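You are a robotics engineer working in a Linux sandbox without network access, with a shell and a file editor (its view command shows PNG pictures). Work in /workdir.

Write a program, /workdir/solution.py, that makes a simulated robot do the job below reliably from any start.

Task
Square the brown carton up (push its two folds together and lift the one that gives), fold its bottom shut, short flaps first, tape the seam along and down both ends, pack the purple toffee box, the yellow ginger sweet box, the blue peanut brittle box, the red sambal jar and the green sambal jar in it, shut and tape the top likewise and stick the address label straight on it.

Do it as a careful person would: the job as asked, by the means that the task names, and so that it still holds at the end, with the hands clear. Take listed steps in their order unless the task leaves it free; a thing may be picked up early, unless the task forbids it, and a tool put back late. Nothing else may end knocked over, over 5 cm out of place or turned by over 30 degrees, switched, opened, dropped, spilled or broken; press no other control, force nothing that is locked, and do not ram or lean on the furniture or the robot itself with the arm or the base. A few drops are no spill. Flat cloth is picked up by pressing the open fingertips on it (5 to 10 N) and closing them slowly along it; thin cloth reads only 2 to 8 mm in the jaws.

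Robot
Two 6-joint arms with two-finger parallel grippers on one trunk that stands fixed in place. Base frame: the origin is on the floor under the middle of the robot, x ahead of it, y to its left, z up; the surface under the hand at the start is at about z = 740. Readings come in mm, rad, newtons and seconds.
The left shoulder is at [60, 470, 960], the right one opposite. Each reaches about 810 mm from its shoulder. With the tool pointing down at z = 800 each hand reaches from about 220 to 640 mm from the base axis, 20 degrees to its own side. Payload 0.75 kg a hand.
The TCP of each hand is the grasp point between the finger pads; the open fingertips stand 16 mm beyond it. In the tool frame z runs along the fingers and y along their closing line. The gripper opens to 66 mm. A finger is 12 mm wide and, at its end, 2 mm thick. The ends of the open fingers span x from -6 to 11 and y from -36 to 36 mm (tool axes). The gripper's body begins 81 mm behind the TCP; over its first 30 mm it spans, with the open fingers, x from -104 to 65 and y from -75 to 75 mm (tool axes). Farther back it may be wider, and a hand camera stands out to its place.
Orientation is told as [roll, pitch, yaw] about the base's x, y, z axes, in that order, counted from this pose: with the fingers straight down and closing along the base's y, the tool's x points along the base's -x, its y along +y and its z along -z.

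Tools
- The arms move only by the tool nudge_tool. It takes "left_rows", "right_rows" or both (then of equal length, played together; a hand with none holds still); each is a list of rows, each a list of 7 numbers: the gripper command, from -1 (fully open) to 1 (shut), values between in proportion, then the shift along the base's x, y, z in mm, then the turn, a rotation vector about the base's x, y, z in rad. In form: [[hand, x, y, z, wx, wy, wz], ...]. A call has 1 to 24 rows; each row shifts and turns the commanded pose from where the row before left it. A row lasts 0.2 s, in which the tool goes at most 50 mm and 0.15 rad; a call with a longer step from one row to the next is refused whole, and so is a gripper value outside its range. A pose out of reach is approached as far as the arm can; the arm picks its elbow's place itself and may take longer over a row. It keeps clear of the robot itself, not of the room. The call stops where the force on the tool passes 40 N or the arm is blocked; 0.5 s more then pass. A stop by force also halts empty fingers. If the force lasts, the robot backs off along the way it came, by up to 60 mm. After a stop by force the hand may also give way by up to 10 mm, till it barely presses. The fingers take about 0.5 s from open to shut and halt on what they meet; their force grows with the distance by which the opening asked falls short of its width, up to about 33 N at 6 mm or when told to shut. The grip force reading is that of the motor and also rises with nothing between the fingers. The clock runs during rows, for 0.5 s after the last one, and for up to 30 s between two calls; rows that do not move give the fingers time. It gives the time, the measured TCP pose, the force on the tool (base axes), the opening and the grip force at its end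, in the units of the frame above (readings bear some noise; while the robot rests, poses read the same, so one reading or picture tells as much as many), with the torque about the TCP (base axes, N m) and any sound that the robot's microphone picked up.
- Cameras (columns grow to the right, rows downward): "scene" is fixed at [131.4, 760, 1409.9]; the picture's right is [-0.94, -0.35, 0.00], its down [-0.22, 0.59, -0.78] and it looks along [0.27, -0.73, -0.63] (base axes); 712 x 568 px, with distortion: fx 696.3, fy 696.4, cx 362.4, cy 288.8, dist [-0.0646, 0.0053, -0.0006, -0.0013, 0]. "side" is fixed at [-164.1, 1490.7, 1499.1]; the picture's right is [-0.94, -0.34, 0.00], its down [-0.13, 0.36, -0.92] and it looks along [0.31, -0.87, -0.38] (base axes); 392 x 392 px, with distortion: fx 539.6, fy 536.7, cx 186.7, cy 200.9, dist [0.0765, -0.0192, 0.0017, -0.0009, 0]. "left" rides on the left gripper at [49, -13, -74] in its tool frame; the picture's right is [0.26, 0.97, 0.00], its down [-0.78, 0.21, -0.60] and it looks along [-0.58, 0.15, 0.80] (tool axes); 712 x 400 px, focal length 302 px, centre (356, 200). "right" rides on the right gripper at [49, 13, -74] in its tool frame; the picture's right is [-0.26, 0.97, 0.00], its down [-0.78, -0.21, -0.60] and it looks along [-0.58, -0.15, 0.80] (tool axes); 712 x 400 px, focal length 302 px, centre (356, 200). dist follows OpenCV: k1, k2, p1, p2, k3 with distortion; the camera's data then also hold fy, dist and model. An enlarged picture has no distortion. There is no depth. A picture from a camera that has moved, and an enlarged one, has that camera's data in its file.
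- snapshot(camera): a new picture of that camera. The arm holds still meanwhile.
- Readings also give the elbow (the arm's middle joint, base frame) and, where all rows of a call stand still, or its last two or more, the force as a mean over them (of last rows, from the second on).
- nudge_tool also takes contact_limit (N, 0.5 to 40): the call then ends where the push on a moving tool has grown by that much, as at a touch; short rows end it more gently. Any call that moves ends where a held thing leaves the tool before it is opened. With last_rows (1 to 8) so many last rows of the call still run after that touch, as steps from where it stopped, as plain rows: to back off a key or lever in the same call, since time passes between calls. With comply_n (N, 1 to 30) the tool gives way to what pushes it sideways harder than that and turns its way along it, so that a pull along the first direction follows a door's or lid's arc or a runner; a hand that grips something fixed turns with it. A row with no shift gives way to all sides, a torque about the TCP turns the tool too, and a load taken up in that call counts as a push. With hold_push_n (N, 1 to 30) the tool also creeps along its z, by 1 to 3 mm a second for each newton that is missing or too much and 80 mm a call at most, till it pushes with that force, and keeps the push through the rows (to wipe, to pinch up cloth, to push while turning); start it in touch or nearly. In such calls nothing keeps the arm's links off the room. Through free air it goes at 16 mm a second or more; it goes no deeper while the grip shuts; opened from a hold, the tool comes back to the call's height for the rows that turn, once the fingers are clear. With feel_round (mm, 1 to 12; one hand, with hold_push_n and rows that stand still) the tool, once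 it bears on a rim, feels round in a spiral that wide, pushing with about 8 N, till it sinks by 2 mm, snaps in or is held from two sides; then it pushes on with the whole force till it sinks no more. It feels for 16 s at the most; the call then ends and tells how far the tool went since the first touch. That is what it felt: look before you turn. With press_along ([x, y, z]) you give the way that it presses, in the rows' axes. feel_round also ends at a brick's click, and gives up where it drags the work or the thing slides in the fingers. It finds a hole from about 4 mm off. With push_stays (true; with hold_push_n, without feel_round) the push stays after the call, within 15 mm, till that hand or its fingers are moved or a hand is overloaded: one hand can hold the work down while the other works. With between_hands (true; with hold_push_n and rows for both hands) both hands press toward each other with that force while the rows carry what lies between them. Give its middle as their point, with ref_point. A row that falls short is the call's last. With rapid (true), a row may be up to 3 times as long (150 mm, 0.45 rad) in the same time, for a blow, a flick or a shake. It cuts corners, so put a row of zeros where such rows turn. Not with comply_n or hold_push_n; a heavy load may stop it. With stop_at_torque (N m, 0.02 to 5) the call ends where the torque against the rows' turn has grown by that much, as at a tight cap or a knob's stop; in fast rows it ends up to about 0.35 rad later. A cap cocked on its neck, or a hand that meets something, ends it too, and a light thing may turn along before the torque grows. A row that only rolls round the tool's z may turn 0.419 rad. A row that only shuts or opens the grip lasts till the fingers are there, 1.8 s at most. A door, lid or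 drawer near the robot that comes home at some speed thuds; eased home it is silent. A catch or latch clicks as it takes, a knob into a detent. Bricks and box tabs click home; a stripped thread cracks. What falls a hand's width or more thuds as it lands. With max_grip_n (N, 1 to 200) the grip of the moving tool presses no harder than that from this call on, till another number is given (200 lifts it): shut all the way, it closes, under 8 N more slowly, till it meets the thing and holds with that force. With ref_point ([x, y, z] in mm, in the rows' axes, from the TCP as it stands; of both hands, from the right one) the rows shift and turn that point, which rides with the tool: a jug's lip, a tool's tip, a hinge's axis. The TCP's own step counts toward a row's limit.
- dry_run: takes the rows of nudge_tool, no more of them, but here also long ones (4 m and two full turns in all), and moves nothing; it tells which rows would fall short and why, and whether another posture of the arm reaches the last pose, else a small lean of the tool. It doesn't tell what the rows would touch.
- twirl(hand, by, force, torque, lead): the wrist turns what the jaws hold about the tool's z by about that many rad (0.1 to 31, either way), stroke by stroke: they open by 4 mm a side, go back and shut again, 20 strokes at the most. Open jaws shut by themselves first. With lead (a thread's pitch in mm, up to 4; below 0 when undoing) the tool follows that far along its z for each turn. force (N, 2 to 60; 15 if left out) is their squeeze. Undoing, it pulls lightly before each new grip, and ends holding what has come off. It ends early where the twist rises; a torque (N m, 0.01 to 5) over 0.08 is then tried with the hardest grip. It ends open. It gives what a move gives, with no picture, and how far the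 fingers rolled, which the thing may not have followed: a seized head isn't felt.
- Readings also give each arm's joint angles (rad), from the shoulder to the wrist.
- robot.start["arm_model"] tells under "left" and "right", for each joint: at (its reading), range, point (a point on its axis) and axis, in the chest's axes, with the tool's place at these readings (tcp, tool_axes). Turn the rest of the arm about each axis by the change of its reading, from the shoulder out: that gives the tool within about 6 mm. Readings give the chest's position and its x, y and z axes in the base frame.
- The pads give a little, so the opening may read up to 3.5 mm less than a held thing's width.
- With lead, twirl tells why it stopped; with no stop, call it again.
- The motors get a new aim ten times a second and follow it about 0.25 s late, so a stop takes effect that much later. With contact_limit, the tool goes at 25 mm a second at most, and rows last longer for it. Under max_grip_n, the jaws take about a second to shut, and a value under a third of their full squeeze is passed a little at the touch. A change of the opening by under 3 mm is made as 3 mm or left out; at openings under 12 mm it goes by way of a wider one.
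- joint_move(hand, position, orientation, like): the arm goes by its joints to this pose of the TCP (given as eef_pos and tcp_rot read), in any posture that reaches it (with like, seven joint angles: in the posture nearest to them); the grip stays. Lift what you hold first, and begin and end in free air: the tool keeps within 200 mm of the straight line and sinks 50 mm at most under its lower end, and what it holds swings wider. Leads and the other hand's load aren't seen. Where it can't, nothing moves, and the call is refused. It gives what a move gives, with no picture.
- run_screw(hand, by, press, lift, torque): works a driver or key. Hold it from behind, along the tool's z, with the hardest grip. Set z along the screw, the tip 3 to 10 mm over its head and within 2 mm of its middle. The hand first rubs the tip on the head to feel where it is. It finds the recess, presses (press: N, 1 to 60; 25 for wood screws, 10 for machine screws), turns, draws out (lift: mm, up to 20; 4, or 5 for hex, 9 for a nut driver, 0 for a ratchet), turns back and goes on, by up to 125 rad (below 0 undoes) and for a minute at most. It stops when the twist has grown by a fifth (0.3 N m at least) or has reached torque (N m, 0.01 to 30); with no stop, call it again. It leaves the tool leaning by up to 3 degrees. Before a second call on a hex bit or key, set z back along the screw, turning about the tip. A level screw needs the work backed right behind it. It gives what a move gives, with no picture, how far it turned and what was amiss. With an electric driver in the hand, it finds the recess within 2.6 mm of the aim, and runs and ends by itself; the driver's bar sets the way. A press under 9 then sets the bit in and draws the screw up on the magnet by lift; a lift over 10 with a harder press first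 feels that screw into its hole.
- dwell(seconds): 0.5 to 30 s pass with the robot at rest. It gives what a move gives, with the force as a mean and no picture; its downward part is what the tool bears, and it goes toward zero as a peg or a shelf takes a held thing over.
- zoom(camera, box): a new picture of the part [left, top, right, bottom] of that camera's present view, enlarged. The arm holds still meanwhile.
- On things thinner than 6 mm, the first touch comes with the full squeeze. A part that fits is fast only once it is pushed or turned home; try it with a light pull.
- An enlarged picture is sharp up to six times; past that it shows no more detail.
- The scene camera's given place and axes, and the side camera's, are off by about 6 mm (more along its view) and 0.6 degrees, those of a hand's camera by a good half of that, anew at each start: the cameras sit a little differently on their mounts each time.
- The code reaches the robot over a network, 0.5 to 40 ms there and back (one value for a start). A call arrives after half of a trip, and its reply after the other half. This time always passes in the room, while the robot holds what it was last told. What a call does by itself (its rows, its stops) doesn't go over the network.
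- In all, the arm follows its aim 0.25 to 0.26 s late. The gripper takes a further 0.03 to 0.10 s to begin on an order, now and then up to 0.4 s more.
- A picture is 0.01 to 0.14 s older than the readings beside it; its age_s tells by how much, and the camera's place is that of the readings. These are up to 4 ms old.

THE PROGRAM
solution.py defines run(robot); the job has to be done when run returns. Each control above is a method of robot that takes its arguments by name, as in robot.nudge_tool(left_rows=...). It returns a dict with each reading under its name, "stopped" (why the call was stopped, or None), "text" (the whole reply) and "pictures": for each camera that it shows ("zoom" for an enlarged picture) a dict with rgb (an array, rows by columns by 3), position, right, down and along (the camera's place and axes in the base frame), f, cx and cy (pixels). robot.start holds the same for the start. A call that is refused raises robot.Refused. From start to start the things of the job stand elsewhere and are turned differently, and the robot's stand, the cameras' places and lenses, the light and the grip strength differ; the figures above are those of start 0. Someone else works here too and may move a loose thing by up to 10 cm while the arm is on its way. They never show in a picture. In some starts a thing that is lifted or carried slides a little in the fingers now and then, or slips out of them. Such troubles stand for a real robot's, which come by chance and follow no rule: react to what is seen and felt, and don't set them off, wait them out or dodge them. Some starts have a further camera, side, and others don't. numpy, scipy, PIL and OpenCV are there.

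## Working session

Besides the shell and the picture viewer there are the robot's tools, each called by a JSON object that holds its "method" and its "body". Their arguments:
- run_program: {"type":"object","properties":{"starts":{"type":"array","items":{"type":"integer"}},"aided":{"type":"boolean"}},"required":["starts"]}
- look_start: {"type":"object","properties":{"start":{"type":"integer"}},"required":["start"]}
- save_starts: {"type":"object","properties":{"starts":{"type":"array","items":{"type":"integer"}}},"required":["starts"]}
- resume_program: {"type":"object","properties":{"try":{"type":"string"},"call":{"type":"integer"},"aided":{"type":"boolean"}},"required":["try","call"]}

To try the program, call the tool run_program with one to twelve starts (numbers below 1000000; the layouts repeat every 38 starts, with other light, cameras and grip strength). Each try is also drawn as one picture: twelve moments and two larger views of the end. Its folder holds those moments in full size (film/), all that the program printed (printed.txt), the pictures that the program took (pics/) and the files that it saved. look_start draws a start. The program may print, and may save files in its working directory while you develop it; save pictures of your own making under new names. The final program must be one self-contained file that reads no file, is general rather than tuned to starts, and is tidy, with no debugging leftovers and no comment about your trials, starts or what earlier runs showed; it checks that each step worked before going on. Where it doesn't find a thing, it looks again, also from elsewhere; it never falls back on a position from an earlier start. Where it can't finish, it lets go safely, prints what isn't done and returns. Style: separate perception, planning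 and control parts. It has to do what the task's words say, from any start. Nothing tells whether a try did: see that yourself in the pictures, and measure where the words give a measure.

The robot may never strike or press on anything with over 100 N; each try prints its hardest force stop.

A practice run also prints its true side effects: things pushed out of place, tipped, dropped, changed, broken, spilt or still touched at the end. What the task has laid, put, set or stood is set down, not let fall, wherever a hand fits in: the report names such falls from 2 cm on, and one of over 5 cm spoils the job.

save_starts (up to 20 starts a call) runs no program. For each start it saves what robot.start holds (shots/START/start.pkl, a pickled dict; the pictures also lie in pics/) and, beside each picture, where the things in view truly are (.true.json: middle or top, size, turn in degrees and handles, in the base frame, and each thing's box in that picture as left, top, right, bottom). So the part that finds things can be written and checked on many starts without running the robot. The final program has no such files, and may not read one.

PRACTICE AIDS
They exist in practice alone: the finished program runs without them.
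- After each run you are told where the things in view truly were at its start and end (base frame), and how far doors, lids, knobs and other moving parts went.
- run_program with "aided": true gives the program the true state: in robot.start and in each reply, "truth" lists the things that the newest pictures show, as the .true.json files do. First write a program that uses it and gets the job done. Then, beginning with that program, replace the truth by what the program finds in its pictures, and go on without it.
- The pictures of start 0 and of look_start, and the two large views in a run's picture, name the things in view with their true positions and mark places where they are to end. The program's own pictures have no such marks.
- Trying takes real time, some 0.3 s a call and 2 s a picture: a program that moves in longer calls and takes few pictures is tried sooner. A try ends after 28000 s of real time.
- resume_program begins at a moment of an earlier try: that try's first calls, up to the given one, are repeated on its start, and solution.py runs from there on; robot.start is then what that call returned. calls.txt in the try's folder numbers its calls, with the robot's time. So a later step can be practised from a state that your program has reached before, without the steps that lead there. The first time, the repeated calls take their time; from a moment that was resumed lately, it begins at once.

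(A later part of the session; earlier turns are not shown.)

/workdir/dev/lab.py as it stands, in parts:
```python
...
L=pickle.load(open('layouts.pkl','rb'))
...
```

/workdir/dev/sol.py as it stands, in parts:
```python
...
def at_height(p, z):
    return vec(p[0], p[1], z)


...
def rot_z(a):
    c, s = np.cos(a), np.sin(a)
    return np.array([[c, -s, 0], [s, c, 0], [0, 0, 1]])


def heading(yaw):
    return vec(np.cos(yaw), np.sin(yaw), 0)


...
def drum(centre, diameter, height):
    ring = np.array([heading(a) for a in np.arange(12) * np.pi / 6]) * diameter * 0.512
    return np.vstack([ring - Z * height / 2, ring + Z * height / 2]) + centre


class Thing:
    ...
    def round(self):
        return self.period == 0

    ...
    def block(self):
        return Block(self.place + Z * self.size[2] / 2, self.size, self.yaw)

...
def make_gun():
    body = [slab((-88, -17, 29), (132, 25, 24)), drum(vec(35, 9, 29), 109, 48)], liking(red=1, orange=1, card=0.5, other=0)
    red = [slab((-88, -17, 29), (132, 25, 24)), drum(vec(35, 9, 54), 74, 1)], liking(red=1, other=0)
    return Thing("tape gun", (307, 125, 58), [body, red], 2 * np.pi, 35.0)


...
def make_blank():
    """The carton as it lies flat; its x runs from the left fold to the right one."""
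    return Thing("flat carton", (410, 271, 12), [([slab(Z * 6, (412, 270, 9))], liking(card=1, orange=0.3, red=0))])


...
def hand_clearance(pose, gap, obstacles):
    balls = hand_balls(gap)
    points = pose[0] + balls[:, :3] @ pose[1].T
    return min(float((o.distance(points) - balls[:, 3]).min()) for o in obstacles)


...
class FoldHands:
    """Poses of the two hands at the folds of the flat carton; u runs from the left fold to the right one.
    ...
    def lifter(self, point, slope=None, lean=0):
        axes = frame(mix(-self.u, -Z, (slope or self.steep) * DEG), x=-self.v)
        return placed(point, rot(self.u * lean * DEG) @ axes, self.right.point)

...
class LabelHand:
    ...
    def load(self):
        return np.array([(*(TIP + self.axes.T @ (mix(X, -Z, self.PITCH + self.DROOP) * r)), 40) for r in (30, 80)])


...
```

```bash
cd /workdir/dev; sed -n 1,27p ../src/32_hands.py; sed -n 5,62p ../src/30_planning.py; cat > ta.py <<'E'
from lab import *
print(type(L),list(L[0].keys()) if isinstance(L[0],dict) else L[0])
print({k:(v['centre'],v['yaw']) for k,v in L[35].items() if 'carton ' not in k})
E
python3 ta.py | cut -c1-900
```

```text
class FoldHands:
    """Poses of the two hands at the folds of the flat carton; u runs from the left fold to the right one.

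    The right hand leans so that its outer fingertip is `bite` lower than the inner one, which lies on the carton.
    """

    GAP = 30

    def __init__(self, left, right, blank, bite):
        self.left, self.right = left, right
        self.u = heading(BLANK_YAW + wrap(blank.yaw - BLANK_YAW, np.pi))
        self.v, self.steep = cross(Z, self.u), np.arccos(bite / self.GAP) / DEG
        left.point = vec(2.5, -2 * np.sign(self.stop(Z)[1][:, 1] @ self.u), 16)
        right.point = vec(2.5, self.GAP / 2 * np.sign(self.lifter(Z)[1][:, 1] @ self.u), 16)

    def stop(self, point, slope=52):
        return placed(point, frame(mix(self.u, -Z, slope * DEG), x=-self.v), self.left.point)

    def lifter(self, point, slope=None, lean=0):
        axes = frame(mix(-self.u, -Z, (slope or self.steep) * DEG), x=-self.v)
        return placed(point, rot(self.u * lean * DEG) @ axes, self.right.point)

    def on_arc(self, hinge, degrees, more=0):
        return self.lifter(hinge + mix(self.u, Z, degrees * DEG) * (2 * HALF_WIDTH + more),
                           np.interp(degrees, (45, 90), (72, 83)), np.interp(degrees, (90, 135), (0, -18)))


class Block:
    """An upright box that the arms keep clear of."""

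    def __init__(self, centre, size, yaw=0.0):
        self.centre, self.half, self.axes = np.asarray(centre, float), np.asarray(size, float) / 2, rot_z(yaw)

    def distance(self, points):
        beyond = np.abs((points - self.centre) @ self.axes) - self.half
        return np.linalg.norm(np.maximum(beyond, 0), axis=1) + np.minimum(beyond.max(axis=1), 0)


class Cloud:
    """Points seen on something that the arms keep clear of."""

    def __init__(self, points):
        self.tree = cKDTree(points)

    def distance(self, points):
        return self.tree.query(points)[0] - 15


TABLE_BLOCK = Block((600, 0, TABLE - 200), (1000, 3000, 400))
STAND = [Block((0, 0, 700), (352, 1200, 272)), Block((-160, 0, 1100), (200, 240, 700)),
         Block((60, 470, 865), (204, 120, 100)), Block((60, -470, 865), (204, 120, 100))]


def hand_balls(gap):
    """Balls (x, y, z, radius in the tool frame) that cover a hand whose fingers are `gap` apart."""
    finger = [(2.5, 2, 11, 6), (2.5, 5, -2, 10), (2.5, 9, -20, 13), (2.5, 14, -40, 17), (2.5, 19, -64, 21)]
    body = [(0, 56, -96, 22), (0, -56, -96, 22), (0, 22, -98, 25), (0, -22, -98, 25), (30, 0, -100, 22),
            (55, 9, -85, 17), (55, -9, -85, 17), (-50, 0, -118, 26), (-86, 0, -117, 28), (0, 0, -140, 42),
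            (0, 0, -190, 46)]
    return np.array([(x, s * (y + gap / 2), z, r) for x, y, z, r in finger for s in (1, -1)] + body, float)


def hand_clearance(pose, gap, obstacles):
    balls = hand_balls(gap)
    points = pose[0] + balls[:, :3] @ pose[1].T
    return min(float((o.distance(points) - balls[:, 3]).min()) for o in obstacles)


def arm_balls(arm, q):
    """Centres and radii of balls that cover an arm and its load."""
    p, tool, elbow, wrist, _ = arm.chain(q + arm.zero)
    hand = np.vstack([hand_balls(arm.width), arm.load])
    links = [wrist + (elbow - wrist) * t for t in (0.2, 0.4, 0.6, 0.8, 1)] + [(elbow + arm.shoulder) / 2]
    return np.vstack([p + hand[:, :3] @ tool.T, links]), np.r_[hand[:, 3], 42, 42, 44, 46, 55, 50]


def arm_clearance(arm, q, obstacles, other=None):
    """How far the arm stays from the obstacles, and from the balls of the other arm."""
    points, radii = arm_balls(arm, q)
    least = min(float((o.distance(points) - radii).min()) for o in obstacles)
    if other is not None:
        apart = np.linalg.norm(points[:, None] - other[0][None], axis=2) - radii[:, None] - other[1][None]
        least = min(least, float(apart.min()) - 10)
    return least

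<class 'dict'> ['brown carton', 'purple toffee box', 'brown carton inside', 'yellow ginger sweet box', 'blue peanut brittle box', 'red sambal jar', 'green sambal jar', 'address label', 'brown carton left wall', 'brown carton front bottom flap', 'brown carton left bottom flap', 'brown carton back wall', 'brown carton back bottom flap', 'brown carton front top flap', 'brown carton left top flap', 'brown carton back top flap']
{'brown carton': ([376.0, 137.0, 742.0], -72.0), 'purple toffee box': ([494.0, 465.0, 756.0], 24.0), 'yellow ginger sweet box': ([463.0, 353.0, 755.0], -132.0), 'blue peanut brittle box': ([612.0, 131.0, 757.0], 93.0), 'red sambal jar': ([340.0, 406.0, 770.0], -91.0), 'green sambal jar': ([613.0, 355.0, 770.0], 176.0), 'address label': ([673.0, -199.0, 815.0], -107.0)}
```

```bash
cd /workdir/dev; cat > ta.py <<'E'
from lab import *
import re
G={}
for d in sorted(glob.glob('/workdir/runs/*/st_survey.pkl')):
    s=int(re.search(r'start(\d+)',d)[1])%38
    if s in G: continue
    try: T=pickle.load(open(d,'rb'))[2]
    except Exception: continue
    if 'red tape gun' in T: G[s]=T
for s in range(38):
    if s not in G and 'red tape gun' in L[s]: G[s]=L[s]
pickle.dump(G,open('truths.pkl','wb'))
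print(sorted(set(range(38))-set(G)))
class A: pass
l,r=Arm('left'),Arm('right')
for s in sorted(G):
    g=G[s]['red tape gun'];gun=make_gun();gun.place=at_height(vec(*g['centre']),TABLE);gun.yaw=g['yaw']*DEG
    pts=np.vstack([x for x in gun.layers[0][0]]+[drum(ROLLER,24,48)])@rot_z(gun.yaw).T+gun.place
    b=make_blank();b.place,b.yaw=BLANK_PLACE,BLANK_YAW
    h=FoldHands(l,r,b,4);B=b.place+h.u*218+Z*3.5
    class P:
        def distance(s,p): return cKDTree(np.vstack([pts,pts*(1,1,0)+Z*769])).query(p)[0]
    c=G[s]['brown carton'];c0=vec(*c['centre'])+heading(c['yaw']*DEG)*85
    d=b.block().distance(pts*(1,1,0)+Z*746).min();hc=hand_clearance(h.lifter(B),30,[P()])
    if d<90: print(s,g['centre'][:2],g['yaw'],'blank',round(d),'hand',round(hc),'blk',round(hand_clearance(h.lifter(B),30,[gun.block()])),'from',c0[:2].round(),c['yaw'],G[s].get('label feeder',{}).get('centre'))
E
python3 ta.py | cut -c1-200
```

```text
[1, 2, 4, 6, 14, 15, 16, 17, 18, 21, 22, 23, 25, 27, 29, 30, 31, 34, 37]
35 [431.0, -238.0] 23.0 blank -6 hand 1 blk -33 from [402.  56.] -72.0 [697.0, -206.0, 777.0]
```

```bash
cd /workdir/dev; ls ../shots | wc -l; cat > ta.py <<'E'
from lab import *
import re
G=pickle.load(open('truths.pkl','rb'))
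for f in glob.glob('/workdir/shots/*/pics/*.true.json')+glob.glob('/workdir/runs/*/pics/000*.true.json'):
    s=int(re.search(r'(?:shots/|start)(\d+)',f)[1])%38
    T=json.load(open(f));T=T if isinstance(T,list) else T.get('things',T)
    for t in T: G.setdefault(s,{}).setdefault(t['name'],t)
print([s for s in range(38) if 'red tape gun' not in G[s]])
for n in ('svall','survey'):
    try: x=pickle.load(open(n+'.pkl','rb'));print(n,type(x),len(x))
    except Exception as e: print(n,e)
pickle.dump(G,open('truths.pkl','wb'))
E
python3 ta.py | cut -c1-200; ls ../runs | sed 's/_start.*//' | uniq -c | awk '$1>5' | tr '\n' ' '
```

```text
38
[1, 2, 4, 6, 14, 15, 16, 17, 18, 21, 22, 23, 25, 27, 29, 30, 31, 34, 37]
svall <class 'list'> 10
survey <class 'dict'> 2
      8 057       6 058       8 093      12 106       6 109       6 111       6 114 
```

```bash
cd /workdir; ls runs/114_start73 | head -30 | tr '\n' ' '; echo; ls runs | sed 's/.*start//' | awk '{print $1%38}' | sort -n | uniq | tr '\n' ' '; cd dev;  cat > ta.py <<'E'
from lab import *
G=pickle.load(open('truths.pkl','rb'))
for s in range(38):
    g=G[s].get('red tape gun');a=G[s].get('address label')
    print(s,[int(x) for x in g['centre'][:2]]+[int(g['yaw'])] if g else None,[int(x) for x in a['centre'][:2]] if a else None,end=' | ')
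E
python3 ta.py
```

```text
calls.txt film film.png log.txt pics printed.txt rec.pkl solution.py st_bring_back.pkl st_clear_room.pkl st_fail.pkl st_pack.pkl st_shut_bottom.pkl st_shut_top.pkl st_square_up.pkl st_stand_up.pkl st_survey.pkl st_tape.pkl st_tape_top.pkl st_turn_over.pkl 
0 1 3 5 6 7 8 9 10 11 12 13 19 20 24 25 26 28 29 33 35 36 0 [374, -471, 2] [585, -350] | 1 None [737, -315] | 2 None [631, -363] | 3 [457, -500, 9] [623, -304] | 4 None [715, -410] | 5 [379, -372, 2] [699, -217] | 6 None [676, -249] | 7 [474, -555, -20] [726, -375] | 8 [373, -371, 2] [585, -250] | 9 [355, -433, 23] [611, -388] | 10 [430, -430, 20] [710, -342] | 11 [483, -540, 0] [660, -364] | 12 [380, -480, 3] [622, -428] | 13 [367, -561, -12] [588, -410] | 14 None [585, -300] | 15 None [713, -378] | 16 None [662, -294] | 17 None [656, -359] | 18 None [640, -343] | 19 [480, -505, 13] [729, -443] | 20 [447, -347, -2] [710, -319] | 21 None [585, -250] | 22 None [585, -300] | 23 None [696, -339] | 24 [496, -403, -9] [650, -203] | 25 None [585, -200] | 26 [474, -371, 2] [685, -250] | 27 None [738, -374] | 28 [438, -501, -2] [673, -350] | 29 None [635, -300] | 30 None [615, -385] | 31 None [645, -306] | 32 [429, -476, 29] [684, -312] | 33 [429, -464, 8] [664, -318] | 34 None [591, -283] | 35 [431, -238, 23] [673, -199] | 36 [439, -422, 4] [618, -253] | 37 None [618, -354] | 
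```

```bash
cd /workdir; cat src/58_move.py; sed -n 1,42p src/10_geometry.py
```

```text
    def squeeze(self, clamp, poses, pitches, newtons):
        """Moves the carton through poses while the hands press against it."""
        n = poses[-1][1][:, 1]
        self.rig.follow({self.left: [clamp.left(pose, pitch) for pose, pitch in zip(poses, pitches)],
                         self.right: [clamp.right(pose) for pose in poses]},
                        20, brace={self.left: -n * newtons, self.right: n * newtons}, learn=False)
        DEV.cl(poses[-1])
        if abs((self.left.where - self.right.where) @ n - 2 * (HALF_WIDTH + BOARD + 3)) > 18:
            raise Slip("the carton is not between the hands")

    def take_carton(self, clamp, pose, pitch):
        rig, left, right = self.rig, self.left, self.right
        left.open_to(66)
        right.open_to(0)
        for arm, before in ((left, clamp.left(pose, pitch, 25)), (right, clamp.right(pose, 25))):
            rig.go(arm, best_way(arm, [(0, [before], None)])[2], self.place.obstacles(), 15)
        rig.settle(left, right, within=3.5, tries=2)
        rig.follow({left: [clamp.left(pose, pitch)], right: [clamp.right(pose)]}, 10, learn=False)
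        self.squeeze(clamp, [pose], [pitch], 10)

    def leave_carton(self, across):
        self.rig.follow({arm: [shifted(arm.aim, -across * arm.sign * away) for away in (2, 25)] for arm in self.rig.arms}, 10, learn=False)

    def slide_carton(self, point, yaw, newtons):
        """Slides the carton over the table between the hands until it is seen at its place."""
        for more in (0, 4, 7, 9):
            carton = self.place.carton
            start = level_pose(carton.centre, carton.axes[:, 1])
            end = at_height(point, carton.centre[2]), rot_z(yaw)
            if norm(start[0] - end[0]) < 20 and norm(rotvec(end[1] @ start[1].T)) < 6 * DEG:
                return
            clamp, way = Clamp(-45, 14 if carton.centre[2] < TABLE + 80 else -14), [blend(start, end, t / 6) for t in range(1, 7)]
            try:
                self.take_carton(clamp, start, 42)
                for part in (way[:3], way[3:]):
                    self.squeeze(clamp, part, [42] * 3, newtons + more)
                    carton.centre, carton.axes = chained(part[-1], chained(inverse(start), carton.pose))
                    start = part[-1]
            except Slip:
                pass
            self.leave_carton(start[1][:, 1])
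            self.watch()
            self.see_carton(reach=20)
        raise Trouble("the carton could not be slid to its place")

    def roll_carton(self):
        """Lifts the carton about its centre of weight and turns it toward upright; looks how it hangs before it sets it down."""
        carton, clamp = self.place.carton, Clamp(0, 0)
        grip, across, high = carton.at(*BALANCE), carton.axes[:, 1], PACK_PLACE + Z * 192
        roll = 0.0 if carton.axes[2, 2] < -0.5 else np.pi / 2
        end = roll - carton.roll if roll else np.pi

        def move(points, rolls):
            self.squeeze(clamp, [level_pose(p, across, r) for p, r in zip(points, rolls)], rolling_pitch(rolls), 17)

        self.take_carton(clamp, level_pose(grip, across, roll), rolling_pitch(roll))
        move([at_height(grip, high[2])], [roll])
        across = heading(PACK_YAW + np.pi / 2)
        for rolls in np.split(np.linspace(roll, end, 13)[1:], 4):
            move([high] * 3, rolls)
        carton.centre, carton.axes = placed(high, rot_z(PACK_YAW), BALANCE)
        hanging = carton.swung(self.eyes.look_all())
        DEV.say('hangs', hanging.roll / DEG, hanging.share, hanging.at(*BALANCE) - high)
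        if hanging.score <= 0:
            raise Slip("the carton is not between the hands")
        self.place.carton, last = way_to_rest(hanging, end)
        rolls = np.linspace(end, last, int(abs(last - end) / 0.25) + 2)
        move([high] * len(rolls), rolls)
        low = high + Z * (self.place.carton.at(*BALANCE) - hanging.at(*BALANCE))
        move([low + Z * 20], [last])
        move([low + Z * 8, low - Z * 3], [last] * 2)

    def turn_over(self):
        """Turns the carton onto its taped bottom."""
        self.slide_carton(PACK_PLACE, PACK_YAW, 11)
        carton = self.place.carton
        carton.axes, carton.corner = carton.axes @ rot_y(np.pi), np.pi - carton.corner
        carton.upper, carton.lower = carton.lower, carton.upper
        for _ in range(4):
            try:
                self.roll_carton()
            except Slip:
                pass
            self.leave_carton(carton.axes[:, 1])
            self.watch()
            views = self.eyes.look_all()
            carton = self.see_carton([self.place.carton.resting(k * np.pi / 2) for k in (0, 1, -1)], views, reach=20)
            carton = self.place.carton = carton.right_way_up(views)
            if carton.axes[2, 2] > 0.9:
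                return self.slide_carton(PACK_PLACE, PACK_YAW, 11)
        raise Trouble("the carton could not be turned over")

    def bring_back(self):
        """Slides the packed carton to where the hands can shut and tape it."""
        self.watch()
        self.see_carton()
        self.slide_carton(self.work, WORK_YAW, 15)
"""Set up a carton, pack it, tape it and label it with two arms.

The file has five parts: geometry and kinematics, perception, planning, control and the job itself.
Lengths are in mm, angles in rad and forces in N. A pose is a pair (position, rotation matrix).
"""
import contextlib
import functools
import itertools
import re

import cv2
import numpy as np
from scipy.optimize import minimize
from scipy.spatial import cKDTree
from scipy.spatial.transform import Rotation

# ======================================================================================================
# Geometry and kinematics
# ======================================================================================================

DEG = np.pi / 180
X, Y, Z = np.eye(3)
TABLE = 740.0
SIDES = ("left", "right")


class Trouble(Exception):
    """A step did not work out."""


class Touch(Trouble):
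    """An arm has met something."""


class Astray(Trouble):
    """A tool has slid off what it pressed on."""


class Slip(Trouble):
    """What a hand held has left it."""
```

```bash
cd /workdir; cat src/54_flaps.py; sed -n 28,69p src/32_hands.py; sed -n 89,134p src/32_hands.py
```

```text
    def stand_up(self):
        """Stands the carton on its top flaps at the place where it is shut."""
        for _ in range(4):
            self.carry_by_flap()
            self.watch()
            carton = self.see_carton([self.place.carton.settled(lying) for lying in (False, True)], corner=True)
            if carton.axes[2, 2] > 0.9 and norm(flat(carton.centre - self.work)) < 25 and abs(wrap(carton.yaw - WORK_YAW)) < 10 * DEG:
                return
        raise Trouble("the carton could not be stood up")

    def carry_by_flap(self):
        rig, left, carton = self.rig, self.left, self.place.carton
        grasp, path = flap_carrying(carton, self.work)
        left.open_to(50)
        before = shifted(grasp, -grasp[1][:, 2] * 60)
        rig.go(left, best_way(left, [(0, [before, grasp], None)])[2], self.place.obstacles(), 15)
        rig.settle(left, within=4, tries=2)
        rig.line({left: grasp})
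        rig.settle(left, within=2.5, tries=2)
        rig.set_fingers({left: 0})
        DEV.say('flap', left.width)
        if 1 < left.width < 6:
            left.hold(np.array([(*TIP, 10)]))
            with contextlib.suppress(Slip):
                rig.follow({left: path[:8]})
                rig.follow({left: path[8:]})
                rig.settle(left, within=4, tries=2)
                rig.line({left: shifted(path[-1], -Z * 15)}, 8)
            left.unload()
            carton.centre, carton.axes = chained(left.aim, chained(inverse(grasp), carton.pose))
        rig.set_fingers({left: 50})
        rig.line({left: shifted(left.aim, Z * 15 - left.aim[1][:, 2] * 50)})

    def take_flaps(self, *hands):
        """Lowers the open fingers over the edges of standing flaps."""
        rig, above = self.rig, {}
        for hand in hands:
            hand.arm.open_to(hand.gap)
            above[hand.arm] = hand.pose(hand.degrees, 108)
            rig.go(hand.arm, best_way(hand.arm, [(0, [above[hand.arm]], None)])[2], self.place.obstacles(), 10)
        rig.settle(*above, within=3.5, tries=2)
        rig.line({hand.arm: hand.pose(hand.degrees) for hand in hands})
        DEV.fl('take')

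    def bend_flaps(self, hands, stages):
        """Folds flaps through the stages, given in degrees."""
        for degrees in stages:
            paths = {hand.arm: [hand.pose(t) for t in np.linspace(hand.degrees, degrees, 4)[1:]] for hand in hands}
            self.rig.follow(paths, 12, brace={hand.arm: hand.resistance(degrees) for hand in hands})
            for hand in hands:
                hand.degrees, hand.carton.upper[hand.k] = degrees, max(0, degrees) * DEG
            DEV.fl(degrees)

    def crease(self, hand):
        """Bends a short flap so far beyond shut that it will stay down."""
        self.bend_flaps([hand], (115, 135, OVER, OVER))
        self.rig.wait(8)

    def leave_flaps(self, *hands):
        self.rig.follow({hand.arm: [hand.pose(t) for t in np.linspace(hand.degrees, 78, 4)[1:]] + [shifted(hand.pose(78), Z * 75)]
                         for hand in hands})
        for hand in hands:
            hand.carton.upper[hand.k] = 86 * DEG

    def fold_short_flaps(self, offset, slant, flip):
        """Folds both short flaps and creases the far one; the arguments tell how the left hand stands."""
        carton = self.place.carton
        carton.upper[:], carton.corner = 0, np.pi / 2
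        stances = np.array([(0, 14, 12), (60, 25, 15), (95, 27, 18), (148, -2, 18)])
        near = FlapHand(self.left, carton, 0, 32, offset, stances * (1, 1, slant), flip)
        far = FlapHand(self.right, carton, 1, 32, 9, stances * (1, 1, -1), -1)
        self.take_flaps(near, far)
        self.bend_flaps([near, far], (20, 45, 70, 88))
        self.crease(far)
        return near, far

    def front_flap(self, offset):
        return FlapHand(self.right, self.place.carton, 2, 36, offset, ((0, 0, 24), (40, 12, 28), (90, 30, 30)), -1)

    def back_flap(self):
        return FlapHand(self.left, self.place.carton, 3, 38, -60, ((0, 0, -28), (40, 12, -28), (90, 26, -28)))

    def pin_down(self, front, newtons):
        """The hand on the shut front flap draws its inner finger out of the other flap's way."""
        front.gap = 8
        self.right.open_to(front.gap)
        self.rig.follow({self.right: [front.pose(90)] * 3}, 6, brace={self.right: -Z * 9}, learn=False)
        self.rig.follow({self.right: [front.pose(90)]}, brace={self.right: -Z * newtons})

    def straddle(self, back):
        """Leaves the left hand holding both long flaps down, astride the seam."""
        rig, left, right, carton = self.rig, self.left, self.right, self.place.carton
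        rig.follow({left: [back.pose(90, lean=0)]}, 6, brace={left: -Z * 10})
        DEV.fl('both')
        rig.follow({right: [shifted(right.aim, Z * 30), shifted(right.aim, Z * 90 + carton.axes @ (50, -50, 0))], left: [left.aim] * 2},
                   12, brace={left: -Z * 17})
        carton.upper[:] = np.pi / 2
        DEV.fl('end')

    def shut_bottom(self):
        """Both short flaps are creased to stay down. The long ones are pushed against each other while they are steep."""
        near, far = self.fold_short_flaps(-9, 1, -1)
        self.bend_flaps([far], (95,))
        self.crease(near)
        self.leave_flaps(near, far)
        self.see_carton()
        front, back = self.front_flap(-25), self.back_flap()
        self.take_flaps(back, front)
        self.bend_flaps([front, back], (15, 32, 47))
        self.bend_flaps([front], (68, 88, 90))
        self.pin_down(front, 11)
        self.bend_flaps([back], (68, 88, 90))
        self.straddle(back)

    def shut_top(self):
        """The goods leave no room to crease the near flap, so it is held until a long flap lies on it.

        The finger slides down that flap as it pushes, which keeps the carton from sliding away.
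        """
        rig, left = self.rig, self.left
        near, far = self.fold_short_flaps(22, 0.4, 1)
        self.leave_flaps(far)
        self.bend_flaps([near], (96,))
        front = self.front_flap(0)
        front.radii = (-5, 35, 55, 90), (71, 58, 58, 66)
        self.take_flaps(front)
        self.bend_flaps([front], (15, 35, 55, 72, 88, 90))
        self.pin_down(front, 16)
        rig.follow({left: [near.pose(92), shifted(near.pose(90), Z * 30), shifted(near.pose(90), Z * 100)]})
        near.carton.upper[0] = np.pi / 2
        self.see_carton()
        back = self.back_flap()
        self.take_flaps(back)
        self.bend_flaps([back], (15, 35, 55, 72, 88, 90))
        self.straddle(back)
def flap_carrying(carton, point):
    """The pose that pinches the open carton's back flap, and the path from there that stands the carton at the point."""
    s, tipped, turn = carton.axes[:, 0], np.arccos(min(1.0, carton.axes[2, 2])), wrap(WORK_YAW - carton.yaw)
    hinge, onward, normal = carton.flap(3, 0.0)
    grasp, path = (hinge + onward * 64 + normal * BOARD / 2 - s * 35, frame(mix(-onward, s, 37 * DEG), x=-s)), []
    for t in np.linspace(0, 1, 16)[1:]:
        lean = np.interp(t, (0.1, 0.75), (tipped, 0))
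        height = (HALF_WIDTH + BOARD) * np.sin(lean) + (HALF_HEIGHT + FLAP) * np.cos(lean) + np.interp(t, (0, 0.1, 0.75, 1), (0, 30, 30, 14))
        centre = at_height(carton.centre + (point - carton.centre) * t, TABLE + height)
        turning = rot_z(np.interp(t, (0.4, 1), (0, turn))) @ rot(s * (lean - tipped))
        path.append(shifted(turned(grasp, turning, carton.centre), centre - carton.centre))
    return grasp, path


class FlapHand:
    """Poses in which a fingertip lies on the outer face of one of the carton's upper flaps.

    `stances` tells, for some angles of the flap, how far the hand leans outward and along the hinge. With a gap,
    the flap begins between the fingers; without, the shut fingers push with their edge.
    """

    def __init__(self, arm, carton, k, gap, offset, stances, flip=1):
        self.arm, self.carton, self.k, self.gap, self.offset, self.flip = arm, carton, k, gap, offset, flip
        self.stances, self.degrees = np.transpose(stances), carton.upper[k] / DEG - 12
        self.radii = (0, 90), (66, 66)

    def pose(self, degrees, radius=None, lean=None):
        hinge, onward, normal = self.carton.flap(self.k, degrees * DEG)
        _, outward, along = self.carton.side(self.k)
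        usual, slant = (np.interp(degrees, self.stances[0], row) for row in self.stances[1:])
        down = -Z - outward * np.tan((usual if lean is None else lean) * DEG) - along * np.tan(slant * DEG)
        spot = hinge + onward * (radius or np.interp(degrees, *self.radii)) + normal * BOARD + along * self.offset
        if self.gap:
            return placed(spot, frame(down, y=outward * self.flip), vec(2.5, self.flip * self.gap / 2, 16))
        return placed(spot, frame(down, x=-outward), vec(np.interp(degrees, (50, 100), (10, -5)), 0, 16))

    def resistance(self, degrees):
        """The force that the hand has to exert."""
        return -self.carton.flap(self.k, degrees * DEG)[2] * (4.5 if self.k in SHORT else 7.0)



def anchor_pose(carton):
    """Where the shut left fingers hold the carton down and leave the seam free."""
    s, n = carton.axes[:, 0], carton.axes[:, 1]
    return placed(carton.at(-45, 60, TOP), frame(-Z - n * 0.85 + s * 0.25, y=n), TIP)


class Clamp:
    """Poses in which the hands squeeze the long walls: two fingertips of the left hand against one of the right."""

    def __init__(self, along, up):
        self.spot = vec(along, 0, up)

    def left(self, pose, pitch, away=0.0):
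        centre, axes = pose
        n = axes[:, 1]
        return placed(centre + axes @ self.spot + n * (HALF_WIDTH + BOARD + 3 + away),
                      frame(mix(-n, -axes[:, 2], pitch * DEG), y=-axes[:, 0]), TIP)

    def right(self, pose, away=0.0):
        centre, axes = pose
        n = axes[:, 1]
        return placed(centre + axes @ self.spot - n * (HALF_WIDTH + BOARD + 3 + away),
                      frame(mix(mix(n, cross(Z, n), 22 * DEG), -Z, 40 * DEG), x=cross(Z, n)), TIP)


def level_pose(point, across, roll=0.0):
    """A frame at the point whose y is `across`, with its far end turned up by the roll."""
    return point, frame(Z, y=across) @ rot_y(-roll)


def rolling_pitch(roll):
    """How far the left hand leans while it rolls the carton: hardly, so that its pads bear, until it has to keep off the table."""
    return np.interp(roll, (2.2, np.pi), (5, -18))


def way_to_rest(carton, roll):
    """The carton's rest, upright if can be, that the hands reach from their present roll; and their roll there."""
    for rest in np.array((0, 180, 90, -90)) * DEG:
        beyond = wrap(roll + rest - carton.roll - np.pi / 2)
        if abs(beyond) < 130 * DEG and (rest or abs(beyond) > 38 * DEG):
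            return carton.resting(rest), np.pi / 2 + np.clip(beyond, -110 * DEG, 110 * DEG)


FLOOR = TABLE + 2 * BOARD
```

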